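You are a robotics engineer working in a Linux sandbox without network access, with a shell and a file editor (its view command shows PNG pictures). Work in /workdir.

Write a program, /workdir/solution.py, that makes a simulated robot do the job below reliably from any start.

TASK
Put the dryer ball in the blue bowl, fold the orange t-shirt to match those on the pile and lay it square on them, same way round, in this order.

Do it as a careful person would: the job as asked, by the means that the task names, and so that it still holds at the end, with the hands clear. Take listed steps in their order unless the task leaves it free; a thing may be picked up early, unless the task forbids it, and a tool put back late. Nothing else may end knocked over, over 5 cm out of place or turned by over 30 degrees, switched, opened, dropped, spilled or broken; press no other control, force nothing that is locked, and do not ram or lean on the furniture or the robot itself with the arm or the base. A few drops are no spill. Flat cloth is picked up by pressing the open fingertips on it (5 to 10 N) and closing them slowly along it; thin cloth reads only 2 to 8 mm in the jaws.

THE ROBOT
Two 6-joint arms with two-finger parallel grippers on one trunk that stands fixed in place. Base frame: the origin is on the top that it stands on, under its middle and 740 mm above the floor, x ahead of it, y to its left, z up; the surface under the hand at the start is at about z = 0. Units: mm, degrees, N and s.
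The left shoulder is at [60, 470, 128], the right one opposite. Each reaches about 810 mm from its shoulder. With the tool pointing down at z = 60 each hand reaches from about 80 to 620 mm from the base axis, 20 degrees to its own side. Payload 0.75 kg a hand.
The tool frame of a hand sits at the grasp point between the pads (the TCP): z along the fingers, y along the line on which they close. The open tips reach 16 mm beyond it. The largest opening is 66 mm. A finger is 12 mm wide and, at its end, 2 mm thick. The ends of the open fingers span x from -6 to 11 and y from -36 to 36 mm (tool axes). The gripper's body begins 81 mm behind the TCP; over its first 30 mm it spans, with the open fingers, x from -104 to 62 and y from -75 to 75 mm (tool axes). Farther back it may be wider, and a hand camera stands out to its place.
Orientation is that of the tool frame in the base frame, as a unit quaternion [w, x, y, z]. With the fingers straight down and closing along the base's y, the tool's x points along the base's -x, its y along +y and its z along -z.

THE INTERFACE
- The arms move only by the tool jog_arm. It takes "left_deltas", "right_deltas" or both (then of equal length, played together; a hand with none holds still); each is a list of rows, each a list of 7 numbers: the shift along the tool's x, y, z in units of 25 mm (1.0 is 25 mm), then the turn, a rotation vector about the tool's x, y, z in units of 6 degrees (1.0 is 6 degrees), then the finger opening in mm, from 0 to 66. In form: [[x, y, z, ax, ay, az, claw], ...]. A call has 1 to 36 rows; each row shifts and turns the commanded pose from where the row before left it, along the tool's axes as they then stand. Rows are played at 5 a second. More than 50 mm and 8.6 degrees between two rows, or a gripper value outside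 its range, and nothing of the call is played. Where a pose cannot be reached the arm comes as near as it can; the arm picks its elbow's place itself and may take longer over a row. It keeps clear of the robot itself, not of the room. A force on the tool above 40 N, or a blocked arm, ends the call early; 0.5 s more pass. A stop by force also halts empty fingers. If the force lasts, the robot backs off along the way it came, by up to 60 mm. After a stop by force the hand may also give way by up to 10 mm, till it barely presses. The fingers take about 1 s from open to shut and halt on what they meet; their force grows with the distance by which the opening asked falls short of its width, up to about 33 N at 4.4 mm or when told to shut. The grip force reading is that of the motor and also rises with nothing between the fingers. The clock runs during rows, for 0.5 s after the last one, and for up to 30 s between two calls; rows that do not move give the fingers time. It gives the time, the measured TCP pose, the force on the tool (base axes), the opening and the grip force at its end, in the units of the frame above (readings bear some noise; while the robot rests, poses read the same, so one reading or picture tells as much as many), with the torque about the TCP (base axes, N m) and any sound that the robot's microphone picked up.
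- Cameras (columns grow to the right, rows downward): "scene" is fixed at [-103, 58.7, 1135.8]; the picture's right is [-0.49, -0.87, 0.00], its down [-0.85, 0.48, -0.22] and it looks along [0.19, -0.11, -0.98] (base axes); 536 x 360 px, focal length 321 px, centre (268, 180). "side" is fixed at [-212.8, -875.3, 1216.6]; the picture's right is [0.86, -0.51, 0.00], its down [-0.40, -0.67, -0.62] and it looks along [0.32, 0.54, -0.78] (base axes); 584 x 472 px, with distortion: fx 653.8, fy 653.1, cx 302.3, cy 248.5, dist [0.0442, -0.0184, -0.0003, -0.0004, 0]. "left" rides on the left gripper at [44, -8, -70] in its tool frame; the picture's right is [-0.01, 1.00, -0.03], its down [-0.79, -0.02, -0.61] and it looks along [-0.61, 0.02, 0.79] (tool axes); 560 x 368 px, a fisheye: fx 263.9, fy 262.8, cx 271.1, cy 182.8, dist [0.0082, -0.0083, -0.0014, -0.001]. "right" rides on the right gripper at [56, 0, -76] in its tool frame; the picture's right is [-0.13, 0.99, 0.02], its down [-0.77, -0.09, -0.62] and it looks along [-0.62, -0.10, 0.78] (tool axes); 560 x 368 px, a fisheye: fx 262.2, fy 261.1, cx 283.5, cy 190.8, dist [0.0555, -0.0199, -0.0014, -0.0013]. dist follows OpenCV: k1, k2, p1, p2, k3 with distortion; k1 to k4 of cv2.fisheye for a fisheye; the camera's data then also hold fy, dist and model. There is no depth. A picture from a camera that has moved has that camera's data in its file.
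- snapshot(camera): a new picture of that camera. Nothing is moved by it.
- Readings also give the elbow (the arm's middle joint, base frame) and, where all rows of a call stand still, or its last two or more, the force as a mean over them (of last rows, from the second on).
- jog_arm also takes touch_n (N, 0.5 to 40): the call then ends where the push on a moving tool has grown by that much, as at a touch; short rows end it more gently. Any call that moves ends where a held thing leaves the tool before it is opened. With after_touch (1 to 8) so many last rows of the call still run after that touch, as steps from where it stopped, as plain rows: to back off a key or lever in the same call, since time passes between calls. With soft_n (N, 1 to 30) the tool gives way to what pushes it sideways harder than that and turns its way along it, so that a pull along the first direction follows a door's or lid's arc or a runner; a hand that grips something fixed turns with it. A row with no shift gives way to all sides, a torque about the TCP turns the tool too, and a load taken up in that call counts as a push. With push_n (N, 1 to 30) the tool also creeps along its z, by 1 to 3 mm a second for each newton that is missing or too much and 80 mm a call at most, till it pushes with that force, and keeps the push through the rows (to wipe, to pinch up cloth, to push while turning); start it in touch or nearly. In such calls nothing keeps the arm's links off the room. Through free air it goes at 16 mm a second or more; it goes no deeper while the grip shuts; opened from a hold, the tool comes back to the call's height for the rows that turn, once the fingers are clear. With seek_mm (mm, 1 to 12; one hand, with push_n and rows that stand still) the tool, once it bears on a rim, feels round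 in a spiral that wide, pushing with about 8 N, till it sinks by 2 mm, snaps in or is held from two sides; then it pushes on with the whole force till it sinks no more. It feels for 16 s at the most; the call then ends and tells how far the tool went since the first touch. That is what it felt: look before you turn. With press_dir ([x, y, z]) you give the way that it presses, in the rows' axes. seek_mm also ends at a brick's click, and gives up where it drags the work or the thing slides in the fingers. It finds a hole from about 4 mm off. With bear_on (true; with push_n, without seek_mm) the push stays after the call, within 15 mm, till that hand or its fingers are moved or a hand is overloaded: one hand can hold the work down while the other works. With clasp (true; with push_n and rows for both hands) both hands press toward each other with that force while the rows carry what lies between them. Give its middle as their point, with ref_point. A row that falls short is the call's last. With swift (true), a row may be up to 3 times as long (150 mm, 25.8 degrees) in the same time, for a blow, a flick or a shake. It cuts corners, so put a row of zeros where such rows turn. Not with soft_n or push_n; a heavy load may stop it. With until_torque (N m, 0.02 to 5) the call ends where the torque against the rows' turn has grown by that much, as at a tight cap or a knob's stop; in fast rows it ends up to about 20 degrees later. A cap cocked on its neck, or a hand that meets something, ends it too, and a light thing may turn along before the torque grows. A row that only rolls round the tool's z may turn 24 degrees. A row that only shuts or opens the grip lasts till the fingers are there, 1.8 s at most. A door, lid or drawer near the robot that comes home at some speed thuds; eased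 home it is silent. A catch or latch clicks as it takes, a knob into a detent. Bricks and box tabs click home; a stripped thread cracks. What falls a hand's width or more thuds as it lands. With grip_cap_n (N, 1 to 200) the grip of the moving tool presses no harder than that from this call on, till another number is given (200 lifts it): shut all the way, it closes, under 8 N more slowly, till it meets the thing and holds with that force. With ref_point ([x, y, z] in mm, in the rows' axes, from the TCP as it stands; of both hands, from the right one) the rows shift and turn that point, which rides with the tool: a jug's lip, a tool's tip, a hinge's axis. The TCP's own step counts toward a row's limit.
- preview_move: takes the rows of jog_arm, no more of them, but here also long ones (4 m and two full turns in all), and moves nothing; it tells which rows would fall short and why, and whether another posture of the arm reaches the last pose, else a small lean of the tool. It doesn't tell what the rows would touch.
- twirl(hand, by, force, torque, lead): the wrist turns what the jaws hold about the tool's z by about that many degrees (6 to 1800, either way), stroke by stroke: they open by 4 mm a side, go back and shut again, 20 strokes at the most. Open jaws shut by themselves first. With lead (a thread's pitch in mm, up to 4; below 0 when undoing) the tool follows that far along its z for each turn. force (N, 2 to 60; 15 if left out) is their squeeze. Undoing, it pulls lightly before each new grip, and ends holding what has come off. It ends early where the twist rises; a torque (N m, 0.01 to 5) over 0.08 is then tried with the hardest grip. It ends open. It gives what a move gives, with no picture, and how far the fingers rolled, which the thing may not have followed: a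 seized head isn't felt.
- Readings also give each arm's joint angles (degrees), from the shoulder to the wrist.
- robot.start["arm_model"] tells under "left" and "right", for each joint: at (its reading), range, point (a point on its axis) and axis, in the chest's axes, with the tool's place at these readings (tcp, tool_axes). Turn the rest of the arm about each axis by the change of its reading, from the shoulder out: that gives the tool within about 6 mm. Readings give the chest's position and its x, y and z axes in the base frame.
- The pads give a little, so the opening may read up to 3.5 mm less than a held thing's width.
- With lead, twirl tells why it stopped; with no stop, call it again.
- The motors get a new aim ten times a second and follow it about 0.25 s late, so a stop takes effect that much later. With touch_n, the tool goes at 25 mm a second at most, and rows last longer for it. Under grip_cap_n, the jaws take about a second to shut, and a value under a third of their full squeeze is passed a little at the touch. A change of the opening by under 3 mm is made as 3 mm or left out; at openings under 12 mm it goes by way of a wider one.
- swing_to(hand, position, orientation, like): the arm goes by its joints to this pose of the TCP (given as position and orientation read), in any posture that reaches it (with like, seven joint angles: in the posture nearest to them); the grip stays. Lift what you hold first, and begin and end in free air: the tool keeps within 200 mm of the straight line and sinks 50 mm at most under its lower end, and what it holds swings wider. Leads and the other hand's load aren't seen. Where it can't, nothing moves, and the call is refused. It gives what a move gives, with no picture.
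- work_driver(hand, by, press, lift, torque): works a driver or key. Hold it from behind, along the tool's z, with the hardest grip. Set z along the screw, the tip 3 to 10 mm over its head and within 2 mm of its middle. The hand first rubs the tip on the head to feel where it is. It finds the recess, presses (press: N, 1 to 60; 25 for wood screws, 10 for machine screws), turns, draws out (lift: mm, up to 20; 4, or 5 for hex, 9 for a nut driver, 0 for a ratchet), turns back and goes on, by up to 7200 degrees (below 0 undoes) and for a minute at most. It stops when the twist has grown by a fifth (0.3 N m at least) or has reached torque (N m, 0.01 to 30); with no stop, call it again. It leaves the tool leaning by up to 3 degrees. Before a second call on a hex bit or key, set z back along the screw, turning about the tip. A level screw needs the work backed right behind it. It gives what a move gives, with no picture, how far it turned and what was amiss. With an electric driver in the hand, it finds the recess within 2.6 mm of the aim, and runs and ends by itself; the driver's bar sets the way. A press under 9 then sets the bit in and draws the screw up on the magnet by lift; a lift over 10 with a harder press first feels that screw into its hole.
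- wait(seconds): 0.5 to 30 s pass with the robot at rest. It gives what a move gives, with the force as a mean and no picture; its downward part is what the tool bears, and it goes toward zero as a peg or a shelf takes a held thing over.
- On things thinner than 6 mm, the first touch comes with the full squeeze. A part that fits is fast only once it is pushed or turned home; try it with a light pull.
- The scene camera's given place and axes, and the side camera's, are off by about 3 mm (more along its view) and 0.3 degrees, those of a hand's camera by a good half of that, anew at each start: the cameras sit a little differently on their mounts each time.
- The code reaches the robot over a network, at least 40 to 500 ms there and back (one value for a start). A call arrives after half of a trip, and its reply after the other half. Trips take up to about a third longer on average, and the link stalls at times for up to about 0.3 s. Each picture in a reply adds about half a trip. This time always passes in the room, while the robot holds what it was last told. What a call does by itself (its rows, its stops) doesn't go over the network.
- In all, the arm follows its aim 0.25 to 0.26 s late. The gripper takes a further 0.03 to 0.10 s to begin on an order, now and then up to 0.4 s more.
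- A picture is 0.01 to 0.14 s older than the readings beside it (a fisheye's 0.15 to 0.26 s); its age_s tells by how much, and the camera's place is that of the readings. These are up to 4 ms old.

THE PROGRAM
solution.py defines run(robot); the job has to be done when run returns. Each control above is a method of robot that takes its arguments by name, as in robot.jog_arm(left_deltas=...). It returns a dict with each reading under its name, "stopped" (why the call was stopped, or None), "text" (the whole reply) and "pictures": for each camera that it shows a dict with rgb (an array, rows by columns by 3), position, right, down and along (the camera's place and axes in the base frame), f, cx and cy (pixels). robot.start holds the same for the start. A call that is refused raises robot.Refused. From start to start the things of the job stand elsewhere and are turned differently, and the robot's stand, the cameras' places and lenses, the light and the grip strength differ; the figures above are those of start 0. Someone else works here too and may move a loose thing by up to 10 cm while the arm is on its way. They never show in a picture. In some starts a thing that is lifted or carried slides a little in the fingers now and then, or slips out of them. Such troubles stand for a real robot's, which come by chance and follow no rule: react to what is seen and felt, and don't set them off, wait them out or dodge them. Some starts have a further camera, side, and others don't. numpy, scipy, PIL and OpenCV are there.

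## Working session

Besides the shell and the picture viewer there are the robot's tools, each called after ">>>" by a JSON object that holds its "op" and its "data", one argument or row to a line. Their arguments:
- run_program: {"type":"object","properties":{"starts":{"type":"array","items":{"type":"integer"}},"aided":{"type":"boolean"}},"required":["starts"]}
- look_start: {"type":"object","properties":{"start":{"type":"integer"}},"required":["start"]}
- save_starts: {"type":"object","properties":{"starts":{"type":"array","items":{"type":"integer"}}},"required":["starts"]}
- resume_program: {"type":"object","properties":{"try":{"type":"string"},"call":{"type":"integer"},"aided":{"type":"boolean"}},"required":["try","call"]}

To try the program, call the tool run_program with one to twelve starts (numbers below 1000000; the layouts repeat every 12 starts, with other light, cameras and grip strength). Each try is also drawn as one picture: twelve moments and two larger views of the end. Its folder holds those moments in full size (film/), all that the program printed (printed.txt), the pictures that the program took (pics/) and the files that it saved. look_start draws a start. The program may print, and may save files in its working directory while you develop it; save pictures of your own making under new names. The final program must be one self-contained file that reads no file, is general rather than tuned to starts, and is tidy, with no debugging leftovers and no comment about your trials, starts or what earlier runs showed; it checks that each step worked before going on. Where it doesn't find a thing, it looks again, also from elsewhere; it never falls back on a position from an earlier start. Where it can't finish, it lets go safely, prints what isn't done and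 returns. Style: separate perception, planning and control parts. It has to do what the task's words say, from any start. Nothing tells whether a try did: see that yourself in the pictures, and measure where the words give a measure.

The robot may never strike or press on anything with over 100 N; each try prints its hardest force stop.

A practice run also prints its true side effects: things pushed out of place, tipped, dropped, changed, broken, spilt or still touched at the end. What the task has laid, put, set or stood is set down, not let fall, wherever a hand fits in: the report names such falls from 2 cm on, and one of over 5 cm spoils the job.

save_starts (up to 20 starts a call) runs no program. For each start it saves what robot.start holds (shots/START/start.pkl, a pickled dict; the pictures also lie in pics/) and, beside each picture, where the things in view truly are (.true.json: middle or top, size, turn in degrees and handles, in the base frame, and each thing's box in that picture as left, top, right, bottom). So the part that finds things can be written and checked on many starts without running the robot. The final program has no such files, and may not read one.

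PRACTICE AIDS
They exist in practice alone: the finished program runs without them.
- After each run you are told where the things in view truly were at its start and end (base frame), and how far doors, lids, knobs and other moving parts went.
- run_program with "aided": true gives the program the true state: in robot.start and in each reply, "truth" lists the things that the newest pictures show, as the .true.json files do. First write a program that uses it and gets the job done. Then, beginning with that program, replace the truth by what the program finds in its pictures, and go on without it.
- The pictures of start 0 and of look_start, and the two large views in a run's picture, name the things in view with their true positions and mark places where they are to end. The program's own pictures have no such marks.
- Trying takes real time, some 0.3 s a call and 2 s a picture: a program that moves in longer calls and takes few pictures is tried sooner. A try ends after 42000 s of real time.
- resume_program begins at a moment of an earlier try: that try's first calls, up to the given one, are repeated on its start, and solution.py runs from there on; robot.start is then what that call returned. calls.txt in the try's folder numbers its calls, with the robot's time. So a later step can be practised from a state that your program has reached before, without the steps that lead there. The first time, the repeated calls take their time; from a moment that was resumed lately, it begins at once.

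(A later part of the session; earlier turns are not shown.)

```bash
cd /workdir; sed -n 1,113p src/2_perception.py; sed -n 248,398p src/2_perception.py
```

```text
# ======================================================================================
# Perception
# ======================================================================================

CELL = 2.0
GRID_ORIGIN = np.array([-240.0, -620.0])
GRID = GRID_ORIGIN + CELL * np.moveaxis(np.indices((430, 620)), 0, -1)
# The shirts reach in here; wooden tops beside the table, which are warm in colour too, do not.
BETWEEN_ARMS = (np.abs(GRID[..., 1]) < 440) & (GRID[..., 0] > 0)
CLOTH_LEVEL, PARCEL_LEVEL, BOWL_RIM, PILE_TOP = 4.0, 14.0, 40.0, 60.0
STACK_LEVEL = PILE_TOP + PARCEL_LEVEL
# How far the pile's rounded edges reach beyond the flat top that is measured.
PILE_RIM = 8.0

Outline = namedtuple("Outline", "points normals")
Body = namedtuple("Body", "frame width match")


def sampled(image, pixels):
    pixels = pixels.astype(np.float32)
    return cv2.remap(image, pixels[..., 0], pixels[..., 1], cv2.INTER_LINEAR)


def level_points(xs, ys, z):
    x, y = np.meshgrid(xs, ys, indexing="ij")
    return np.dstack([x, y, np.full(x.shape, z)]).astype(float)


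def balanced(picture):
    """The image relative to the table's colour: that of the pale, grey spots between the arms."""
    pixels = picture.project(level_points(range(-150, 440, 10), range(-520, 520, 10), 0))
    colours = sampled(picture.rgb, pixels)[picture.shows(pixels)]
    colours = colours[np.ptp(colours, axis=1) < 0.3 * colours.max(axis=1)]
    if len(colours) < 10:
        return picture.rgb / 190
    light = colours.sum(axis=1)
    return picture.rgb / np.median(colours[light > 0.7 * np.percentile(light, 97)], axis=0)


def from_above(picture, z):
    """The picture redrawn on the grid for things at height z, and the cells that it shows."""
    pixels = picture.project(np.dstack([GRID, np.full(GRID.shape[:2], z)]))
    return sampled(balanced(picture), pixels), picture.shows(pixels)


def pale(colours, least):
    return (colours.min(axis=-1) > least) & (np.ptp(colours, axis=-1) < 0.22 * colours.max(axis=-1))


def deep_blue(colours):
    red, green, blue = np.moveaxis(colours, -1, 0)
    return (blue > 1.35 * red + 0.05) & (blue > 1.2 * green) & (blue > 0.35)


def teal(colours):
    red, green, blue = np.moveaxis(colours, -1, 0)
    return (green > 1.3 * red + 0.05) & (blue > 1.2 * red) & (blue < 1.3 * green)


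def orange(colours):
    """Where the colours are at least half way from the table's to the shirt's."""
    red, green, blue = np.moveaxis(colours, -1, 0)
    warmth = (red - blue) / (red + 0.05)
    core = (warmth > 0.33) & (red > 1.1 * green) & (red > 0.6)
    level = np.median(warmth[core]) if core.sum() > 50 else 0.6
    return (warmth > 0.5 * level) & (red > green) & (red > 0.25)


def largest(mask, within=True):
    """The patch of a mask that has the most cells, counting only those within another mask."""
    labels, counted = ndimage.label(mask)[0], mask & within
    return labels == np.argmax(np.bincount(labels[counted])) if counted.any() else counted


def border(mask, smoothing=1.5):
    """The outer border of a mask's largest part as (row, column), with its outward normals."""
    contours, _ = cv2.findContours(mask.astype(np.uint8), cv2.RETR_EXTERNAL, cv2.CHAIN_APPROX_NONE)
    cells = max(contours, key=cv2.contourArea)[:, 0, ::-1].astype(float)
    tangents = ndimage.gaussian_filter1d(cells, 2.5 * smoothing, axis=0, order=1, mode="wrap")
    normals = tangents[:, ::-1] * [1, -1]
    normals /= np.maximum(np.linalg.norm(normals, axis=1, keepdims=True), 1e-9)
    cells = ndimage.gaussian_filter1d(cells, smoothing, axis=0, mode="wrap")
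    return Outline(cells + 0.5 * normals, normals)


def outline_of(mask):
    cells, normals = border(mask)
    return Outline(GRID_ORIGIN + CELL * cells, normals)


def area(mask):
    return mask.sum() * CELL**2


def whole_patch(mask, seen, least_area):
    """The largest patch of a mask with its holes filled, unless it is small or partly unseen."""
    patch = ndimage.binary_fill_holes(largest(ndimage.binary_opening(mask & seen, iterations=2)))
    cut_off = (ndimage.binary_dilation(patch, iterations=2) & ~seen).any()
    return None if cut_off or area(patch) < least_area else patch


def box_around(mask, toward):
    """The rectangle that a mask's straight edges follow, its length roughly toward a bearing."""
    points, normals = outline_of(mask)
    facing = np.degrees(np.arctan2(normals[:, 1], normals[:, 0]))
    angle = cv2.minAreaRect(points.astype(np.float32))[2]
    for _ in range(3):
        misses = wrapped(facing - angle, 90)
        angle += np.average(misses, weights=np.exp(-(misses / 14) ** 2))
    frame = Frame((0, 0), toward + wrapped(angle - toward, 90))
    low, high = np.percentile(frame.to_local(points), [2, 98], axis=0)
    return Box(Frame(frame.to_world((low + high) / 2), frame.angle), *(high - low))



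class Shirt:
    """The orange shirt from above. Later pictures fill in what the earlier ones do not show."""

    def __init__(self, pictures, z=CLOTH_LEVEL):
        cloth, white, known = np.zeros((3, *GRID.shape[:2]), bool)
        near = (np.abs(GRID[..., 1]) < 590) & (GRID[..., 0] > -150)
        for picture in pictures:
            colours, seen = from_above(picture, z)
            fresh = seen & (colours.max(axis=2) > 0.45) & ~ndimage.binary_erosion(known, iterations=2)
            cloth |= fresh & orange(colours * near[..., None])
            white |= fresh & pale(colours, 0.85)
            known |= fresh
        cloth = largest(ndimage.binary_opening(cloth), BETWEEN_ARMS)
        self.mask = ndimage.binary_fill_holes(cloth)
        self.area = area(self.mask)
        self.white = white
        self.outline = outline_of(self.mask) if self.mask.any() else None
        unknown = ndimage.binary_opening(~known & ~self.mask, iterations=8)
        self.cut_off = GRID[self.mask & ndimage.binary_dilation(unknown, iterations=3)]

    @property
    def middle(self):
        return GRID[self.mask].mean(axis=0)

    def distance(self, points):
        cells = np.moveaxis((points[..., :2] - GRID_ORIGIN) / CELL, -1, 0)
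        gaps = CELL * ndimage.distance_transform_edt(~self.mask)
        return ndimage.map_coordinates(gaps, cells, order=0, mode="nearest")

    def extent(self, point, direction):
        """How far the cloth goes from a point on it toward a bearing."""
        line = point[:2] + np.outer(np.arange(600), heading(direction))
        covered = ndimage.map_coordinates(self.mask, ((line - GRID_ORIGIN) / CELL).T, order=0)
        return float(np.argmin(covered))

    def half_width(self, frame, along, side):
        return self.extent(frame.point(along, 0), frame.angle + 90 * side)

    def centre_line(self, frame, *stations):
        """A frame through the cloth's middle at two stations along another frame."""
        first, last = (frame.point(at, (self.half_width(frame, at, 1) - self.half_width(frame, at, -1)) / 2)
                       for at in stations)
        return Frame(first, bearing(last - first))

    def far_end(self, frame):
        """Where the middle of the cloth's far end lies in a frame that runs along the cloth."""
        along, across = frame.to_local(GRID[self.mask]).T
        end = along[np.abs(across) < 100].max(initial=0)
        sides = across[along > end - 65]
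        return end, np.clip((sides.min(initial=0) + sides.max(initial=0)) / 2, -10, 10)


def has_moved(picture, colour, z, mask):
    """Whether a thing's colour shows well outside the cells that it covered, and their bays."""
    colours, seen = from_above(picture, z)
    around = CELL * ndimage.distance_transform_edt(~mask) < 110
    outside = CELL * ndimage.distance_transform_edt(around) < 110 - 12
    patch = largest(ndimage.binary_opening(colour(colours * around[..., None]) & seen))
    return area(patch & outside) > 1000


def shirt_edge_rays(picture):
    """Rays of a hand camera to where the shirt borders on the bare table."""
    colours = cv2.GaussianBlur(balanced(picture), (0, 0), 1.0)
    cloth = ndimage.binary_opening(orange(colours), iterations=2)
    table = pale(colours, 0.55) & ~cloth
    edge = cloth & ~ndimage.binary_erosion(cloth, border_value=1)
    edge &= ndimage.binary_dilation(ndimage.binary_erosion(table, iterations=2), iterations=5)
    pixels = np.argwhere(edge)[::3, ::-1]
    return picture.rays(pixels) if len(pixels) else np.zeros((0, 3))


def fit_body(outline, widths=(265, 345), length=200):
    """The hem and the two sides next to it: a frame at the hem's middle, toward the neck."""
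    steps = np.linalg.norm(outline.points - np.roll(outline.points, 1, axis=0), axis=1)
    best = None
    for angle in np.arange(0.0, 360.0, 1.0):
        frame = Frame((0, 0), angle)
        along, across = frame.to_local(outline.points).T
        facing = frame.turned_in(outline.normals)
        hem = (facing[:, 0] < -0.85) & (along < along.min() + 40)
        if hem.sum() < 20:
            continue
        start = np.median(along[hem])
        beside = along < start + length
        sides = [beside & (sign * facing[:, 1] > 0.85) for sign in (1, -1)]
        if min(side.sum() for side in sides) < 15:
            continue
        left, right = (np.median(across[side]) for side in sides)
        if not widths[0] < left - right < widths[1]:
            continue
        stray = beside & ((across > left + 20) | (across < right - 20))
        misses = np.select([hem, *sides], [along - start, across - left, across - right], 1e3)
        matched = steps @ np.where(stray, -1.0, 1 / (1 + (misses / 10) ** 2))
        match = matched / (left - right + 2 * length)
        if best is None or match > best.match:
            best = Body(Frame(frame.point(start, (left + right) / 2), angle), left - right, match)
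    return best


def find_sleeves(outline):
    """Frames at the two cuffs of a heap, pointing out of the sleeves.

    A dropped shirt fans out between two straight flanks, and each of them ends in a sleeve.
    """
    def flank_length(angle):
        out = outline.points @ heading(angle)
        return np.sum((out > out.max() - 12) & (outline.normals @ heading(angle) > 0.9))

    lengths = {angle: flank_length(angle) for angle in range(0, 360, 4)}
    flanks = max(((angle, (angle + spread) % 360) for angle in lengths for spread in range(96, 144, 4)),
                 key=lambda pair: lengths[pair[0]] * lengths[pair[1]])
    cuffs = []
    for angle, sign in zip(flanks, (1, -1)):
        frame = Frame((0, 0), angle - 90 * sign)
        along, out = (frame.to_local(outline.points) * [1, sign]).T
        end = along[out > out.max() - 32].max()
        cuffs.append(Frame(frame.point(end, sign * (out.max() - 23)), frame.angle))
    return cuffs


def find_corner(shirt, hem, direction):
    """A frame on the hem's corner that lies farthest in a direction, pointing out of the cloth."""
    points = shirt.outline.points[hem.to_local(shirt.outline.points)[:, 0] < 110]
    corner = points[np.argmax(points @ direction)]
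    cloth = GRID[shirt.mask & (np.linalg.norm(GRID - corner, axis=-1) < 45)]
    return Frame(corner, bearing(corner - cloth.mean(axis=0)))


def lies_spread(shirt, body):
    """Whether the shirt lies flat and face down, at full length, with its hem toward the robot."""
    flat = body.match > 0.78 and shirt.area > 1.2 * body.width**2
    return flat and abs(body.frame.angle) < 15 and area(shirt.white & shirt.mask) < 800


def flares(shirt, body, side):
    """Whether the hem's corner lies outside the fold on one side, so that the shirt is wider there."""
    frame = body.frame
    corner = find_corner(shirt, frame, side * frame.across - 0.35 * frame.along)
    at_hem = side * frame.to_local(corner.origin)[1] + shirt.half_width(frame, 50, -side)
    return at_hem > shirt.half_width(frame, 200, side) + shirt.half_width(frame, 200, -side) + 12


def shows_front(shirt, parcel):
    """Whether the folded shirt's print is on top, and toward the end that its frame points to."""
    printed = shirt.white & (parcel.distance(GRID) < -25)
    return area(printed) > 800 and parcel.frame.to_local(GRID[printed].mean(axis=0))[0] > 0
```

```bash
cd /workdir; cat src/5_task.py
```

```text
# ======================================================================================
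# The job
# ======================================================================================

LOOKOUTS = [(290, 330), (120, 200), (300, 60), (300, -360), (120, -200), (300, -60)]
BALL_GRIP, FULL_GRIP = 14, 200
BESIDE_BOWL = np.array([85.0, -40.0])
# Measuring raises ValueError where the cloth lacks the edge that a step looks for.
TROUBLES = (Setback, ValueError)


class Job:
    """The steps of the job; each one looks first and checks its result."""

    def __init__(self, robot):
        self.rig = Rig(robot)
        self.arms = self.rig.arms
        self.room = self.shirt = self.body = None
        self.pile_home = self.top_shirt = None
        self.handling = Handling({}, {})

    def attempt(self, name, step, tries):
        try:
            self.persist(step, tries)
        except TROUBLES as trouble:
            print(f"Not done: {name} ({trouble}).")
            return False
        return True

    def persist(self, step, tries):
        """Try a step till it works. After each setback the hands set down what they hold."""
        for remaining in reversed(range(tries)):
            try:
                return step()
            except TROUBLES:
                self.free_hands()
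                if not remaining:
                    raise

    def free_hands(self):
        for _ in range(3):
            holds = {hand: arm.goal for hand, arm in self.arms.items() if arm.holds}
            with_ball = [hand for hand in holds if self.arms[hand].width > 35]
            with suppress(*TROUBLES):
                if with_ball:
                    self.move_ball_to(with_ball[0], self.room.free_spot(Shirt([self.rig.picture("scene")])))
                elif holds:
                    self.lay(laying_back(self.handling, holds))
                return self.rig.park()
            self.rig.swing_aside()

    # ---- looking ---------------------------------------------------------------------

    def search(self, finder, name, side, colour=None, z=0.0):
        """Find a thing in the scene picture, else from above with the hands.

        They look where its colour was glimpsed at height z, or else all over the table, one side first.
        """
        self.rig.park()
        picture = scene = self.rig.picture("scene")
        found = finder(picture)
        for lookout in sorted(LOOKOUTS, key=lambda spot: -side * spot[1]):
            if found is not None:
                break
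            spot = colour and glimpse(picture, colour, z)
            spot = lookout if spot is None else spot
            hand = nearest_hand(spot)
            self.rig.travel({other: viewpoint(hand, spot) if other == hand else parked(other)
                             for other in HANDS})
            picture = self.rig.picture(hand)
            if colour:
                align(picture, scene, colour, z)
            found = finder(picture)
        self.rig.park()
        if found is None:
            raise Setback(f"{name} was not found")
        return found

    def locate_pile(self):
        return self.search(find_pile, "the pile", 1, teal, PILE_TOP)

    def locate_stacked_shirt(self):
        parcel = box_around(self.look_at_shirt(STACK_LEVEL).mask, self.room.pile.frame.angle)
        if min(parcel.length, parcel.width) < 140:
            raise Setback("the folded t-shirt was not seen whole")
        return parcel

    def locate_parcel(self):
        parcel = box_around(self.look_at_shirt(PARCEL_LEVEL).mask, self.body.frame.angle)
        if not (190 < parcel.length < 270 and 150 < parcel.width < 220):
            raise Setback("the folded t-shirt does not have the size of those on the pile")
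        return parcel

    def locate_ball(self, expected=None):
        return self.search(lambda picture: find_ball(picture, expected), "the dryer ball", 1)

    def look_at_shirt(self, z=CLOTH_LEVEL):
        """The shirt in the scene picture, filled in by the hand cameras where it is hidden."""
        self.rig.park()
        pictures = [self.rig.picture("scene")]
        shirt = Shirt(pictures, z)
        for lookout in LOOKOUTS:
            partly_seen = shirt.area > 1500 and len(shirt.cut_off) >= 40
            if shirt.area > 8000 and (not partly_seen or len(pictures) > 2):
                self.shirt = shirt
                return shirt
            spot = np.median(shirt.cut_off, axis=0) if partly_seen else lookout
            hand = nearest_hand(spot)
            self.rig.travel({hand: viewpoint(hand, np.clip(spot, (170, -400), (330, 400)))})
            pictures.append(self.rig.picture(hand, shirt.outline, z, spread=5.0))
            align(pictures[-1], pictures[0], orange, z)
            self.rig.park()
            shirt = Shirt(pictures, z)
        raise Setback("the orange t-shirt was not found")

    def survey(self):
        pile = self.locate_pile()
        bowl = self.search(find_bowl, "the blue bowl", -1, deep_blue, BOWL_RIM)
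        self.room = Room(self.search(find_front_edge, "the table's edge", -1), bowl, pile)

    def get_bearings(self):
        self.rig.swing_aside()
        self.survey()
        self.pile_home = self.room.pile.frame
        spot = self.room.free_spot(self.look_at_shirt(), self.locate_ball())
        for hand in HANDS:
            self.rig.feel_table(hand, spot, tool(reach_bearing(hand, spot)))
            self.rig.park()

    # ---- the ball --------------------------------------------------------------------

    def ball_is_home(self):
        return self.search(ball_in_bowl, "the blue bowl", -1, deep_blue, BOWL_RIM)

    def put_ball_in_bowl(self):
        if self.ball_is_home():
            return
        self.survey()
        bowl, shirt = self.room.bowl, self.look_at_shirt()
        hand = nearest_hand(bowl.centre)
        correction = self.sight_bowl(hand, bowl)
        ball = self.locate_ball()
        nearest = nearest_hand(ball.centre)
        if hand != nearest and reach(hand, ball.centre) > 540:
            spot = self.room.free_spot(shirt)
            self.pick_ball(nearest, ball)
            self.move_ball_to(nearest, spot)
            ball = self.locate_ball(spot)
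        self.pick_ball(hand, ball)
        self.carry_ball(hand, bowl.centre + BESIDE_BOWL)
        bowl = find_bowl(self.rig.picture("scene")) or bowl
        self.move_ball_to(hand, bowl.centre + correction)
        if not self.ball_is_home():
            raise Setback("the dryer ball did not end up in the bowl")

    def sight_bowl(self, hand, bowl):
        """How far to aim off the bowl in the scene picture: half way to where the hand sees it."""
        yaw = reach_bearing(hand, bowl.centre)
        above = at_height(bowl.centre - 40 * heading(yaw), 85)
        self.rig.travel({hand: Waypoint(above, tool(yaw), WIDE_OPEN)})
        offset = (find_bowl(self.rig.picture(hand)) or bowl).centre - bowl.centre
        self.rig.park()
        return offset / 2 if np.linalg.norm(offset) < 35 else np.zeros(2)

    def pick_ball(self, hand, ball):
        arm = self.arms[hand]
        for _ in range(4):
            turn = ball_turn(hand, ball, self.shirt, self.room)
            self.rig.travel({hand: Waypoint(at_height(ball.centre, 72), turn, WIDE_OPEN)}, 95)
            ball = find_ball(self.rig.picture(hand), ball.centre)
            if ball is None:
                raise Setback("the dryer ball is no longer where it was")
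            if np.linalg.norm(ball.centre - arm.tip[:2]) < 20:
                break
        spot = ball.centre - arm.lag
        self.rig.move({hand: [Waypoint(at_height(spot, 62), speed=50),
                              Waypoint(at_height(spot, ball.radius - 16), speed=70)]})
        self.rig.move({hand: [Waypoint(opening=0.0)] * 2}, grip_cap_n=BALL_GRIP)
        if arm.width < 40:
            raise Setback("the fingers missed the dryer ball")

    def carry_ball(self, hand, spot):
        goal = Waypoint(at_height(spot, 70), tool(reach_bearing(hand, spot)), speed=130)
        self.rig.travel({hand: goal}, 100)
        if self.arms[hand].width < 35:
            raise Setback("the dryer ball slipped out")

    def move_ball_to(self, hand, spot):
        arm = self.arms[hand]
        self.carry_ball(hand, spot)
        self.rig.press({hand: at_height(spot, 13)}, force=8.0)
        if arm.tip[2] > 36:
            raise Setback("the dryer ball met something on its way down")
        self.rig.move({hand: [Waypoint(opening=WIDE_OPEN)] * 2}, grip_cap_n=FULL_GRIP)
        self.rig.move({hand: [Waypoint(arm.goal.tip + 60 * UP, speed=80)]})

    # ---- handling cloth --------------------------------------------------------------

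    def approach(self, plan, deeper, z):
        """Plan a handling and bring the hands above its grips; anew if the shirt is moved meanwhile."""
        level, middle = min(z, PARCEL_LEVEL), np.inf
        for _ in range(5):
            shirt = self.look_at_shirt(level)
            self.handling = plan(shirt, deeper)
            self.rig.travel({hand: grip[0]._replace(tip=grip[0].tip + (z + 36) * UP)
                             for hand, grip in self.handling.grips.items()})
            false_alarm = np.linalg.norm(shirt.middle - middle) < 4
            if false_alarm or not has_moved(self.rig.picture("scene"), orange, level, shirt.mask):
                return self.handling
            middle = shirt.middle
            self.follow_shirt()
        raise Setback("the t-shirt does not stay in its place")

    def take(self, plan, z=CLOTH_LEVEL, spread=2.5):
        """Pinch the cloth for a handling; after a miss, farther in."""
        for deeper in (0, 6, 12, 15, 15):
            handling = self.approach(plan, deeper, z)
            for hand in handling.grips:
                self.rig.picture(hand, self.shirt.outline, z, spread)
            with suppress(Setback):
                self.rig.pinch(handling.grips, 9.0)
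                if all(self.arms[hand].holds for hand in handling.grips):
                    return handling
            self.rig.let_go(handling.grips)
        raise Setback("the fingers did not catch the cloth")

    def follow_shirt(self):
        """The shirt has moved: shift the frame of its body along with it."""
        if self.body:
            before, after = Frame(self.shirt.middle, 0), Frame(self.look_at_shirt().middle, 0)
            self.body = self.body._replace(frame=self.body.frame.carried(before, after))

    def carry(self, paths):
        self.rig.move(paths)
        if not all(self.arms[hand].holds for hand in paths):
            raise Setback("the cloth slipped out of the fingers")
        return {hand: path[-1] for hand, path in paths.items()}

    def lay(self, paths):
        self.rig.move(paths)
        self.rig.let_go(paths)

    def handle(self, plan, *sight):
        self.lay(self.take(plan, *sight).paths)

    # ---- folding ---------------------------------------------------------------------

    def spread_shirt(self):
        """Bring the shirt to lie flat and face down, with its hem toward the robot."""
        self.make_room()
        for _ in range(7):
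            shirt = self.look_at_shirt()
            self.body = body = fit_body(shirt.outline)
            if body is None or body.match < 0.6:
                self.handle(lambda *cloth: stretching(*cloth, self.room), 20, 8)
            elif not lies_spread(shirt, body):
                self.handle(lambda *cloth: spreading(*cloth, self.body, self.room))
            else:
                self.rig.stroke(flattening(body))
                self.body = fit_body(self.look_at_shirt().outline) or body
                return
        raise Setback("the t-shirt could not be spread out")

    def fold_side(self, hand):
        for _ in range(5):
            shirt = self.look_at_shirt()
            if shirt.half_width(self.body.frame, 320, SIDE[hand]) > 135:
                self.handle(lambda *cloth: sleeve_fold(*cloth, self.body, hand, self.room))
            elif flares(shirt, self.body, SIDE[hand]):
                self.handle(lambda *cloth: corner_fold(*cloth, self.body, hand, self.room), 5, 4)
            else:
                return
        raise Setback(f"the t-shirt's {hand} side did not stay folded")

    def fold_sides(self):
        for hand in HANDS:
            self.fold_side(hand)

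    def clear_hem(self):
        """Draw the strip ahead till the fingers fit between its hem and the trunk."""
        for _ in range(4):
            shirt = self.look_at_shirt()
            grips = drawing_in(shirt, 0, self.body, self.rig.fits).grips
            if all(self.rig.fits(hand, grip[0]) for hand, grip in grips.items()):
                return
            strip = box_around(shirt.mask, self.body.frame.angle)
            self.rig.stroke(shifting(strip, strip.frame.moved(12), 2 * CLOTH_LEVEL))
            self.follow_shirt()
        raise Setback("the t-shirt's hem lies too close to the trunk")

    def fold_in_half(self):
        """Lay the hem over toward the collar, which is looked for while the hem is held up."""
        if box_around(self.look_at_shirt().mask, self.body.frame.angle).length > 300:
            self.clear_hem()
            handling = self.take(lambda *cloth: drawing_in(*cloth, self.body, self.rig.fits), 6, 4)
            frame = self.shirt.centre_line(self.body.frame, 40, 330)
            self.carry(handling.paths)
            pictures = [self.rig.picture(camera) for camera in ("scene", *HANDS)]
            self.lay(half_fold(handling.grips, frame.moved(*Shirt(pictures).far_end(frame))))
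        self.locate_parcel()

    # ---- the pile --------------------------------------------------------------------

    def track_pile(self):
        """Look how far the pile is from home. Once covered, it has moved as the shirt on top has."""
        if self.top_shirt is None:
            pile = self.locate_pile()
        else:
            pile, before, self.top_shirt = self.room.pile, self.top_shirt, self.locate_stacked_shirt()
            pile = pile._replace(frame=pile.frame.carried(before.frame, self.top_shirt.frame))
        self.room = self.room.with_pile(pile)
        return self.pile_home.to_local(pile.frame.origin)[1]

    def slide_pile(self, shift, goal):
        first, *rest = sliding(self.room.pile, shift, goal)
        self.rig.travel({"left": first}, 130)
        self.rig.feel_table("left", first.tip, first.turn)
        self.rig.move({"left": [first, *rest]})
        self.rig.travel({"left": parked("left")}, 140)

    def make_room(self):
        self.survey()
        distance = self.room.slide_for_room()
        if distance:
            shift = self.track_pile()
            self.slide_pile(shift, shift + distance)
            self.track_pile()

    def bring_pile_in_reach(self, parcel, hang):
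        """Gives how far beyond its place on the pile the hands can then take the parcel."""
        reaches = self.arms["right"].command_for
        for least in (24, 16, 8, 0):
            shift = self.track_pile()
            beyond = reach_beyond(self.room.pile, parcel, hang, reaches)
            if beyond >= least:
                return min(beyond, 34)
            goal = slide_for_reach(self.room.pile, shift, parcel, hang, reaches)
            parcel = self.locate_parcel()
            place = making_way(parcel, hang, self.room.with_pile(slid(self.room.pile, shift, goal)))
            if np.linalg.norm(place.origin - parcel.frame.origin) > 15:
                self.rig.stroke(shifting(parcel, place, PARCEL_LEVEL))
                self.rig.park()
            self.slide_pile(shift, goal)
        raise Setback("the pile could not be brought within reach")

    def put_pile_back(self):
        for tolerance in (18, 18, 25, 35):
            shift = self.track_pile()
            if abs(shift) < tolerance:
                return
            self.slide_pile(shift, 0)
        raise Setback("the pile did not slide back")

    def lift_parcel(self, parcel, hang, inset):
        """Lift the parcel and give the hands' holds.

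        If its lower half stays behind, or the pile is moved meanwhile, lay it back and give None.
        """
        pile = teal(from_above(self.rig.picture("scene"), PILE_TOP)[0])
        handling = self.take(lambda cloth, deeper: lifting(cloth, deeper + inset, parcel, hang),
                             PARCEL_LEVEL, 4)
        parcel = box_around(self.shirt.mask, parcel.frame.angle)
        holds = self.carry(handling.paths)
        picture = self.rig.picture("scene")
        whole = Shirt([picture], PARCEL_LEVEL).far_end(parcel.frame)[0] < parcel.length / 2 - 12
        if whole and not has_moved(picture, teal, PILE_TOP, pile):
            return holds
        self.lay(laying_back(handling, holds))
        return None

    def stack(self):
        for inset in (0, 8, 16):
            parcel = self.locate_parcel()
            hang = parcel.length - HEM_SHORT - 19 - inset
            beyond = self.bring_pile_in_reach(parcel, hang)
            holds = self.lift_parcel(parcel, hang, inset)
            if holds:
                break
        else:
            raise Setback("the folded t-shirt could not be lifted whole")
        holds = self.carry(stacking(holds, parcel, hang, self.room.pile, beyond))
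        self.rig.let_go(HANDS)
        with suppress(Setback):
            self.rig.stroke(smoothing(holds))
        parcel = self.persist(self.locate_stacked_shirt, 2)
        if self.room.pile.distance(parcel.frame.origin) > -30:
            raise Setback("the t-shirt did not stay on the pile")
        self.top_shirt = parcel

    def square_up(self):
        """Shift the folded shirt if it lies off the pile's middle, and check how it lies."""
        pile = self.room.pile
        for tolerance in (16, 21, 25):
            if self.top_shirt.mismatch(self.top_shirt._replace(frame=pile.frame)) < tolerance:
                break
            self.rig.stroke(shifting(self.top_shirt, pile.frame, STACK_LEVEL))
            self.top_shirt = self.locate_stacked_shirt()
        if not shows_front(self.shirt, self.top_shirt):
            raise Setback("the folded t-shirt does not lie the same way round as the others")
        if self.top_shirt.mismatch(pile.grown(PILE_RIM)) > 25:
            raise Setback("the folded t-shirt's edges do not match the pile's")


def run(robot):
    job = Job(robot)
    steps = [("finding the things on the table", job.get_bearings, 2),
             ("putting the dryer ball in the blue bowl", job.put_ball_in_bowl, 5),
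             ("spreading the t-shirt out", job.spread_shirt, 2),
             ("folding the t-shirt's sides in", job.fold_sides, 3),
             ("folding the t-shirt in half", job.fold_in_half, 3),
             ("laying the t-shirt on the pile", job.stack, 3),
             ("squaring the t-shirt up on the pile", job.square_up, 1)]
    while steps and job.attempt(*steps[0]):
        del steps[0]
    for name, _, _ in steps[1:]:
        print(f"Not done: {name}.")
    if job.pile_home:
        job.attempt("leaving the pile in its place", job.put_pile_back, 2)
```

```bash
cd /workdir; cat exp.py; cat src/x_debug.py; cat tools/st.py; ls runs/057_start392 runs/057_start392/pics | head -150 | tr '\n' ' '
```

```text
def prof(name,sh,F,levels):
    log('PROF',name,*[f"{sh.extent(F.point(a,0),F.angle+90):.0f}+{sh.extent(F.point(a,0),F.angle-90):.0f}" for a in levels])
def final(j):
    rig=j.rig; pile=j.room.pile; rig.park(); rig.picture('side')
    rig.travel({'left':viewpoint('left',np.clip(pile.frame.origin,0,(330,400)))}); rig.picture('left'); log('TOPVIEW',len(PICS['left'])); f=j.locate_stacked_shirt()
    prof(f'final L{f.length:.0f} W{f.width:.0f} a{f.frame.angle-pile.frame.angle:.0f} {np.int_(pile.frame.to_local(f.frame.origin))}',j.shirt,pile.frame,())
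after(None,'drawing_in',lambda r,sh,d,b,f:prof('strip',sh,b.frame,(25,200,340)))
after(Job,'locate_parcel',lambda r,j:prof(f'parcel L{r.length:.0f} W{r.width:.0f}',j.shirt,r.frame,()))
def go(robot):
    real_run(robot); final(JOB[0])
after(Job,'locate_stacked_shirt',lambda f,j:log(f'STACKED L{f.length:.0f} W{f.width:.0f} a{f.frame.angle-j.room.pile.frame.angle:.0f} {np.int_(j.room.pile.frame.to_local(f.frame.origin))}'))
# ---------------- development only
import os,time,pickle,builtins,traceback
np.set_printoptions(suppress=True,precision=1,linewidth=200)
def log(*a):
    with open('log.txt','a') as f: builtins.print(*a,file=f)
START=int(os.getcwd().split('start')[-1].split('_')[0]) if 'start' in os.getcwd() else 0
PICS={}
class Spy:
    def __init__(s,robot):
        s.r=robot; s.start=robot.start; s.Refused=robot.Refused; s.n=0; s.t0=time.time(); s.rig=None; s.truth=[]; s.ball=(0,0,0)
    def __getattr__(s,name):
        def call(**k):
            r=getattr(s.r,name)(**k); s.n+=1
            if name=='snapshot':
                s.truth=r.get('truth',[]); PICS.setdefault(k['camera'],[]).append(s.n)
                for t in s.truth:
                    if t['name'].startswith('orange') and k['camera']=='scene': log('   truth',s.n,np.int_(t['own_corners']).tolist(),'neck',t['neck'],'open',t['lies_open'],'top',t['top_z'],'box',np.int_(t['corners'])[:,:2].tolist())
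                    if t['name']=='folded t-shirt' and k['camera']=='scene': log('   slab',s.n,*t['centre'],t['yaw'])
                    if t['name']=='dryer ball' and np.linalg.norm(np.subtract(t['centre'],s.ball))>1: s.ball=t['centre']; log('   true ball',t['centre'])
            elif 'time_s' in r and s.rig:
                who='/'.join([f.name for f in traceback.extract_stack()[:-1] if f.name not in('move','_play','travel')][-2:])
                out=[]
                for h,a in s.rig.arms.items():
                    if h+'_deltas' in k or name!='jog_arm':
                        a.read(r); lean=np.degrees(np.arccos(min(1,-a.reading[1].as_matrix()[2,2])))
                        out.append(f"{h[0]}{np.int_(a.tip.round())} e{np.int_((a.tip-a.goal.tip).round())} F{np.int_(a.force.round())} w{a.width} L{lean:.0f}")
                log(' '.join(f"[{s.n} {r['time_s']:.0f}s/{time.time()-s.t0:.0f}] {who} {' | '.join(out)}".split()))
                extra=[l for l in r['text'].split('\n') if l and not l.startswith(('time_s','left_','right_','chest','left joints','right joints','stops so'))]
                if extra: log('   !!',extra)
            if s.rig:
                os.makedirs('st',exist_ok=True)
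                pickle.dump({h:(a.command,a.opening,a.calibration.offsets,a.calibration.information,a.reading) for h,a in s.rig.arms.items()},open(f'st/{s.n}.pkl','wb'))
            return r
        return call
def resume(robot,tr,n):
    spy=Spy(robot); spy.n=n
    if 'left_position' not in spy.start: spy.start=spy.wait(seconds=0.5)
    rig=Rig(spy); spy.rig=rig
    for h,v in pickle.load(open(f'/workdir/runs/{tr}/st/{n}.pkl','rb')).items():
        a=rig.arms[h]; a.command,a.opening,a.calibration.offsets,a.calibration.information=v[:4]
    job=Job(spy); job.rig=rig; job.arms=rig.arms; return job
RUN=int(os.path.basename(os.getcwd())[:3]) if os.path.basename(os.getcwd())[:3].isdigit() else 0

Frame.__repr__=lambda f:f'F({f.origin},{f.angle:.1f})'
def after(owner,name,fn):
    old=getattr(owner,name) if owner else globals()[name]
    def new(*a,**k):
        r=old(*a,**k); fn(r,*a); return r
    new.__code__=new.__code__.replace(co_name='move')
    if owner: setattr(owner,name,new)
    else: globals()[name]=new
JOB=[]
def _job(r,j,robot): robot.rig=j.rig; JOB.append(j)
after(Job,'__init__',_job)
def _sb(s,*a): Exception.__init__(s,*a); log('SETBACK',*a,[f.name for f in traceback.extract_stack()[-5:-1]])
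Setback.__init__=_sb
after(Job,'free_hands',lambda r,j:log('NOTE free_hands',traceback.format_exc()[-300:].replace('\n',' ')))
after(Job,'search',lambda r,j,f,name,*a:log('found',name,r))
after(Job,'track_pile',lambda r,j:log('shift',r))
after(None,'has_moved',lambda r,p,c,*a:r and log('MOVED',c.__name__))
after(Job,'sight_bowl',lambda r,*a:log('NOTE bowl',r))
after(None,'shifting',lambda r,p,pl,z:log('NOTE drag',pl.origin-p.frame.origin,z))
after(None,'ball_turn',lambda r,h,b,*a:log('   ball yaw',wrapped(yaw_of(r)-reach_bearing(h,b.centre))))
after(None,'fit_body',lambda r,*a:log('body',r))
after(None,'reach_beyond',lambda r,*a:log('   beyond',r))
_let=Rig.let_go
def _lg(s,h):
    who=traceback.extract_stack()[-2].name
    if who=='take': log('MISS')
    elif 'side' in s.robot.start['pictures']: s.picture('side')
    _let(s,h)
Rig.let_go=_lg
real_run=run
def run(robot):
    try: go(Spy(robot))
    except Exception as e: log('FAIL',traceback.format_exc()); print('FAIL',repr(e)[:90])
"""st.py run[:starts] [slice] [mm/px] [cols] [y0,y1]: top views; one scene picture after each side picture (i.e. after each handling)"""
from mm import *
def scenes(d):
    fs=[f for f in sorted(glob.glob(d+'/pics/*.png')) if not os.path.basename(f).startswith('000')]
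    out=[];want=False
    for f in fs:
        if f.endswith('side.png'): want=True
        elif f.endswith('scene.png') and want: out.append(f); want=False
    return out
if __name__=='__main__':
    sl=sys.argv[2] if len(sys.argv)>2 else ':'; k=float(sys.argv[3]) if len(sys.argv)>3 else 2.8
    y0,y1=eval(sys.argv[5]) if len(sys.argv)>5 else (-310,480)
    rows=[]
    for d in dirs(sys.argv[1]):
        fs=eval(f'scenes(d)[{sl}]'); r=[top(load(f),0,-40,520,y0,y1,k,False) for f in fs]
        for t,f in zip(r,fs): cv2.putText(t,d.split('start')[-1]+':'+os.path.basename(f)[:3],(2,12),0,0.45,(0,0,255),1)
        if r: rows.append(r)
    n=max(map(len,rows)); c=int(sys.argv[4]) if len(sys.argv)>4 else n
    cv2.imwrite('/workdir/v/a.png',grid(sum([r+[r[0]*0]*(n-len(r)) for r in rows],[]),c))
runs/057_start392: calls.txt film film.png log.txt pics printed.txt solution.py st  runs/057_start392/pics: 000_left.json 000_left.png 000_right.json 000_right.png 000_scene.json 000_scene.png 000_side.json 000_side.png 003_scene.json 003_scene.png 005_left.json 005_left.png 008_scene.json 008_scene.png 009_scene.json 009_scene.png 010_scene.json 010_scene.png 011_scene.json 011_scene.png 034_scene.json 034_scene.png 035_scene.json 035_scene.png 037_left.json 037_left.png 040_scene.json 040_scene.png 041_scene.json 041_scene.png 042_scene.json 042_scene.png 044_right.json 044_right.png 047_scene.json 047_scene.png 050_left.json 050_left.png 052_left.json 052_left.png 063_scene.json 063_scene.png 065_right.json 065_right.png 068_right.json 068_right.png 073_scene.json 073_scene.png 081_scene.json 081_scene.png 082_scene.json 082_scene.png 084_left.json 084_left.png 087_scene.json 087_scene.png 088_scene.json 088_scene.png 089_scene.json 089_scene.png 090_scene.json 090_scene.png 092_scene.json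 092_scene.png 093_left.json 093_left.png 094_right.json 094_right.png 100_side.json 100_side.png 104_scene.json 104_scene.png 105_scene.json 105_scene.png 107_scene.json 107_scene.png 108_left.json 108_left.png 109_right.json 109_right.png 114_side.json 114_side.png 118_scene.json 118_scene.png 127_scene.json 127_scene.png 128_scene.json 128_scene.png 129_scene.json 129_scene.png 131_scene.json 131_scene.png 132_left.json 132_left.png 136_side.json 136_side.png 141_scene.json 141_scene.png 142_scene.json 142_scene.png 144_scene.json 144_scene.png 145_left.json 145_left.png 149_side.json 149_side.png 154_scene.json 154_scene.png 155_scene.json 155_scene.png 156_scene.json 156_scene.png 158_scene.json 158_scene.png 159_right.json 159_right.png 163_side.json 163_side.png 168_scene.json 168_scene.png 169_scene.json 169_scene.png 171_scene.json 171_scene.png 172_right.json 172_right.png 177_side.json 177_side.png 182_scene.json 182_scene.png 183_scene.json 183_scene.png 184_scene.json 184_scene.png 185_scene.json 185_scene.png 187_scene.json 187_scene.png 188_left.json 
```

```bash
cd /workdir; sed -n 1,20p src/3_planning.py; sed -n 173,383p src/3_planning.py
```

```text
# ======================================================================================
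# Planning
# ======================================================================================

WIDE_OPEN = 66.0
TRAVEL_HEIGHT = 110.0
SLIDE_RADIUS = 300.0
HEM_LINE = TRUNK_RADIUS + 27
HEM_GRIP, HEM_SHORT, SIDE_GRIP = 25.0, 48.0, 46.0
# How far the hanging parcel swings on to the left when it is carried to the pile.
SWING = 18.0

Waypoint = namedtuple("Waypoint", "tip turn opening speed", defaults=(None, None, None, 220.0))
# For each hand, the waypoints on which its fingers close along a surface, and those that follow.
Handling = namedtuple("Handling", "grips paths")

# Half of a spread t-shirt's outline, from the middle of its hem to the middle of its neck.
SHIRT_SHAPE = np.array([(0, 0), (0, 168), (70, 168), (265, 160), (268, 195), (352, 225), (405, 140),
                        (420, 60), (408, 0)], float)



def face_grip(spot, turn, opening):
    """Both fingers gather the cloth toward a spot."""
    return [Waypoint(at_height(spot, 0), turn, width) for width in np.linspace(opening, 0, 5)]


def edge_grip(held, outward, span, turn):
    """One finger stays on the cloth; the other comes from beyond its edge and sweeps that up."""
    return [Waypoint(at_height(held[:2] + width / 2 * heading(outward), 0), turn, width)
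            for width in np.linspace(min(span, WIDE_OPEN), 0, 5)]


def plough_grip(held, inward, span, yaw, thickness):
    """One finger pins several layers down; the other, kept lower, ploughs their edge up to it."""
    opening = min(np.hypot(span, thickness), WIDE_OPEN)
    least_tilt = np.degrees(np.arcsin(thickness / opening))
    grip = []
    for share in np.linspace(0, 1, 9):
        width, tilt = opening * (1 - share), least_tilt + (23 - least_tilt) * share
        back, up = heading(tilt) * width / 2
        tip = at_height(held + (min(20 * share, 5) - back) * heading(inward), up)
        grip.append(Waypoint(tip, tool(yaw, tilt, inward), width))
    return grip


def side_grips(shirt, frame, thickness):
    """Grips on both sides of the parcel, abreast of a frame, as deep as the hands have room for."""
    along, across = frame.to_local(shirt.outline.points).T
    grips = {}
    for hand, side in SIDE.items():
        edge = (side * across[np.abs(along) < 8]).max()
        grips[hand] = plough_grip(frame.to_world((0, side * SIDE_GRIP)), frame.angle - 90 * side,
                                  max(edge + 4 - SIDE_GRIP, 30), frame.angle, thickness)
    return grips


def taut(grips, frame, pull):
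    """How far to the left of a frame each hand must be to pull the cloth between the grips taut."""
    return {hand: frame.to_local(grip[-1].tip)[1] + pull * SIDE[hand] for hand, grip in grips.items()}


def rolled(hand, ahead, roll, lean):
    """A hand that points inward from its side of a bearing, rolled over about its fingers."""
    return tool(ahead - roll * SIDE[hand], lean, ahead - 90 * SIDE[hand])


def fullest_roll(hand, tip, ahead, lean):
    """How far the wrist lets such a hand roll over."""
    rolls = (roll for roll in range(90, 189, 2)
             if 0 < SIDE[hand] * Posture(hand, tip, rolled(hand, ahead, roll, lean)).roll < 164)
    return max(rolls, default=90)


def stretching(shirt, deeper, room):
    """Hold a heap up by its sleeves, then draw it on to the table toward the robot."""
    cuffs = find_sleeves(shirt.outline)
    centre = np.mean([cuff.origin for cuff in cuffs], axis=0)
    low, high = room.lane(150)
    middle = np.clip((max(low, room.lane(340)[0]) + min(high, room.lane(340)[1])) / 2, -60, 60)
    grips, paths = {}, {}
    for hand, cuff in share_out(cuffs, [cuff.origin for cuff in cuffs]).items():
        spot = cuff.to_world((-28 - deeper, 0))
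        yaw = yaw_closing_along(hand, spot, cuff.angle + 90, -50)
        grips[hand] = face_grip(spot, tool(yaw), 50.0)
        wide = middle + (215 - deeper) * SIDE[hand]
        end = np.clip(wide, low + 25, high - 25)
        turn = tool(yaw + np.clip(wrapped(-90 - yaw), -35, 35), 20, -70 * SIDE[hand])
        paths[hand] = [Waypoint(at_height(centre + 1.2 * (spot - centre), 150))]
        paths[hand] += [Waypoint(np.array(tip, float), turn) for tip in (
            (330, wide, 340), (440, wide, 320), (380, wide, 180), (230, (wide + end) / 2, 105),
            (160, end, 65), (150, end, 15))]
    return Handling(grips, paths)


def spreading(shirt, deeper, body, room):
    """Lift the shirt by its hem, let it down beyond the table's edge and draw it in over that."""
    hem, place = (fit_body(shirt.outline) or body).frame, room.folding_place()
    grips, paths = {}, {}
    for hand in HANDS:
        side = SIDE[hand] * np.sign(hem.across[1])
        corner = Frame(find_corner(shirt, hem, side * hem.across - hem.along).origin, hem.angle)
        held, outward = corner.point(15 + deeper, -(16 + deeper) * side), hem.angle + 145 * side
        yaw = outward + 90 * side
        grips[hand] = edge_grip(held, outward, shirt.extent(held, outward) + 8, tool(yaw, 10, yaw))
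    half = np.linalg.norm(grips["left"][-1].tip - grips["right"][-1].tip) / 2
    brink = -room.overhang(place.origin)
    stations = ((brink - 90, 470, 0), (brink + 30, 455, 0), (brink + 30, 250, 0), (brink - 40, 95, 10),
                (80, 55, 20), (16 + deeper, 30, 20), (8 + deeper, 11, 20))
    for hand, grip in grips.items():
        inward = place.angle - 90 * SIDE[hand]
        paths[hand] = [Waypoint(grip[-1].tip + at_height(60 * hem.along, 200))]
        paths[hand] += [Waypoint(place.point(along, half * SIDE[hand], z),
                                 swung(lean, place.angle) * tool(inward, 18, inward))
                        for along, z, lean in stations]
    return Handling(grips, paths)


def flattening(body):
    """Strokes outward along the hem, which take the ridges out of the shirt's back."""
    frame, strokes = body.frame, {}
    for hand, side in SIDE.items():
        inward = frame.angle - 90 * side
        strokes[hand] = [Waypoint(frame.point(along, side * (body.width / 2 - inset), CLOTH_LEVEL),
                                  swung(10, frame.angle) * tool(inward, 20, inward), 0.0, 40)
                         for along, inset in ((24, 36), (21, 15))]
    return strokes


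def laying_back(handling, holds):
    """Retrace a handling from where the hands have got to, unless the cloth is already down."""
    if any(hand not in handling.paths or hold.tip[2] < 50 for hand, hold in holds.items()):
        return {hand: [hold] for hand, hold in holds.items()}
    reached = np.argmin(sum(np.linalg.norm([step.tip - hold.tip for step in handling.paths[hand]], axis=1)
                            for hand, hold in holds.items()))
    paths = {}
    for hand in holds:
        taken = handling.grips[hand][-1]
        paths[hand] = [*handling.paths[hand][reached::-1], taken._replace(tip=taken.tip + 14 * UP, speed=100)]
    return paths


def arch(start, end, rise, first_turn, last_turn):
    """The path on which an edge of cloth is turned over."""
    spin = (last_turn * first_turn.inv()).as_rotvec()
    path = []
    for angle in range(30, 181, 30):
        cos, sin = heading(angle)
        tip = start + (end - start) * (1 - cos) / 2 + rise * np.linalg.norm(end - start) / 2 * sin * UP
        turn = Rotation.from_rotvec(np.clip((angle - 30) / 130, 0, 1) * spin) * first_turn
        path.append(Waypoint(tip, turn, speed=130))
    return path


def sleeve_fold(shirt, deeper, body, hand, room):
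    """Lay a hand's sleeve over the back, and with it the upper part of that side."""
    frame, side = body.frame, SIDE[hand]
    spots = GRID[CELL * ndimage.distance_transform_edt(shirt.mask) >= 22 + deeper]
    along, out = (frame.to_local(spots) * [1, side]).T
    skews, merits = (0, 15, 30, 45), []
    for skew in skews:
        outward = heading(frame.angle + side * (90 - skew))
        fits = (room.overhang(spots + (34 + deeper) * outward) < -16) & np.all(
            [room.clearance(spots + (distance + deeper) * outward) > 19 for distance in (0, 28, 53)], axis=0)
        merits.append(np.where(fits, out - ((along - 335) / 12) ** 2 - 0.3 * skew, -np.inf))
    row, best = np.unravel_index(np.argmax(merits), np.shape(merits))
    held, skew = at_height(spots[best], 4), side * skews[row]
    outward = frame.angle + 90 * side
    doubled = np.interp(out[best] + shirt.extent(held, outward) - body.width / 2, (35, 65), (1, 0))
    ahead = 12 * doubled + (8 * (1 - doubled) if hand == HANDS[1] else 0)
    end = frame.point(along[best] + ahead, side * (room.pile.width - 2 - 12 * doubled - out[best]), 22)
    first_turn = tool(frame.angle - skew, -6 * doubled, outward - skew)
    last_turn = tool(frame.angle + skew, 25, outward)
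    return Handling({hand: edge_grip(held, outward - skew, 36 + deeper, first_turn)},
                    {hand: arch(held, end, 0.85, first_turn, last_turn)})


def corner_fold(shirt, deeper, body, hand, room):
    """Lay over the corner of the hem that a folded sleeve has left outside.

    Where the pile or the bowl leaves the outer finger no room, the grip moves up the side.
    """
    frame, side = body.frame, SIDE[hand]
    corner = find_corner(shirt, frame, side * frame.across - 0.35 * frame.along)
    for shift in range(0, 81, 4):
        skew = max(22 - shift, 0)
        held = corner.point(-26 - deeper, 0) + at_height(shift * heading(corner.angle - 135 * side), 0)
        outward = corner.angle - (44 - skew) * side
        span = shirt.extent(held, outward) + 13
        if room.has_finger_room(held[:2] + span * heading(outward), outward):
            break
    else:
        raise Setback(f"there is no room beside the t-shirt's {hand} corner")
    grip = edge_grip(held, outward, span, tool(outward - 90 * side))
    out = room.pile.width - 4 + 5 * side + 0.7 * deeper - body.width / 2
    end = frame.point(18 + 0.7 * deeper + shift, side * out, 17)
    for back in range(0, 70, 5):
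        turn = tool(frame.angle - skew * side, 35, frame.angle + side * (90 + back))
        if clears_trunk(hand, end - [12, 0, 0], turn, 24):
            break
    return Handling({hand: grip}, {hand: arch(held + 4 * UP, end, 1.15, grip[0].turn, turn)})


def drawing_in(shirt, deeper, body, fits):
    """Lift the strip's hem so high that its collar comes in from beyond the table's edge."""
    strip = box_around(shirt.mask, body.frame.angle)
    frame, grips = strip.frame, {}
    along, across = frame.to_local(shirt.outline.points).T
    for hand, side in SIDE.items():
        out = (side * across[np.abs(along + strip.length / 2 - 30) < 10]).max() - 21
        held = frame.point(along[np.abs(side * across - out) < 7].min() + HEM_GRIP + deeper, side * out)
        for skew in (20, 30, 40):
            outward, yaw = frame.angle + side * (180 - skew), frame.angle + side * (90 - skew)
            grips[hand] = edge_grip(held, outward, shirt.extent(held, outward) + 8, tool(yaw, 14, yaw + 180))
            if fits(hand, grips[hand][0]):
                break
    return Handling(grips, {hand: [Waypoint(grip[-1].tip + at_height(15 * frame.along, 205), speed=130)]
                            for hand, grip in grips.items()})


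def half_fold(grips, collar):
    """Lay the lifted hem over to just short of a frame at the collar's end."""
    paths = {}
    for hand, across in taut(grips, collar, 2).items():
        upright = tool(collar.angle + 80 * SIDE[hand], 14, collar.angle - 90 * SIDE[hand])
        paths[hand] = [Waypoint(collar.point(-HEM_GRIP - HEM_SHORT - back, across + 1, z),
                                swung(lean, collar.angle + 180) * upright, speed=120)
                       for back, z, lean in ((185, 172, 5), (92, 155, 20), (25, 104, 35), (0, 30, 40))]
    return paths
```

```bash
cd /workdir; cat tools/mm.py | head -40; grep -n "carry\b" runs/057_start392/log.txt | cut -c1-150; ls runs | sed 's/_.*//' | sort -u | tr '\n' ' '; nproc
```

```text
"""mm.py run[:s1,s2] [cams] [slice a:b of pictures] [W]: pictures of every start of a run"""
from m import *
def dirs(spec):
    a,_,ss=spec.partition(':')
    n=max(int(os.path.basename(d).split('_')[0]) for d in glob.glob('/workdir/runs/*')) if a=='last' else int(a)
    ds=sorted(glob.glob(f'/workdir/runs/{n:03d}_*'),key=lambda d:int(d.split('start')[-1].split('_')[0]))
    return [d for d in ds if not ss or d.split('start')[-1] in ss.split(',')]
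if __name__=='__main__':
    cams=(sys.argv[2] if len(sys.argv)>2 else 'scene,side,left,right').split(',')
    sl=sys.argv[3] if len(sys.argv)>3 else ':'
    W=int(sys.argv[4]) if len(sys.argv)>4 else 420
    rows=[]
    for d in dirs(sys.argv[1]):
        fs=[f for f in sorted(glob.glob(d+'/pics/*.png')) if os.path.basename(f)[:-4].split('_')[1] in cams and not os.path.basename(f).startswith('000')]
        fs=eval(f'fs[{sl}]') if ':' in sl else [fs[int(i)] for i in sl.split(',') if -len(fs)<=int(i)<len(fs)]
        r=[tile(f,W,W*5//6) for f in fs]
        for t in r: cv2.putText(t,'s'+d.split('start')[-1],(4,34),0,0.55,(0,0,255),2)
        rows.append(r)
    n=max(map(len,rows)); c=max(1,1700//W)
    if n<=c: c=c//n*n
    ims=[]
    for r in rows: ims+=r+[np.zeros((W*5//6,W,3),np.uint8)]*((n-len(r)) if n<=c else (-len(r))%c)
    cv2.imwrite('/workdir/v/a.png',grid(ims,c))
129:[170 248s/1102] fold_in_half/carry l[ 97 66 195] e[ -2 4 -10] F[ 0 -1 -5] w2.4 L13 | r[102 -43 196] e[-3 -3 -9] F[ 1 1 -5] w2.4 L12
002 003 004 005 009 010 011 012 013 014 015 016 017 018 019 020 021 022 023 024 025 026 027 028 029 030 031 032 033 034 035 036 037 038 039 041 042 043 044 045 046 047 048 049 050 051 052 053 054 055 056 057 2
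```

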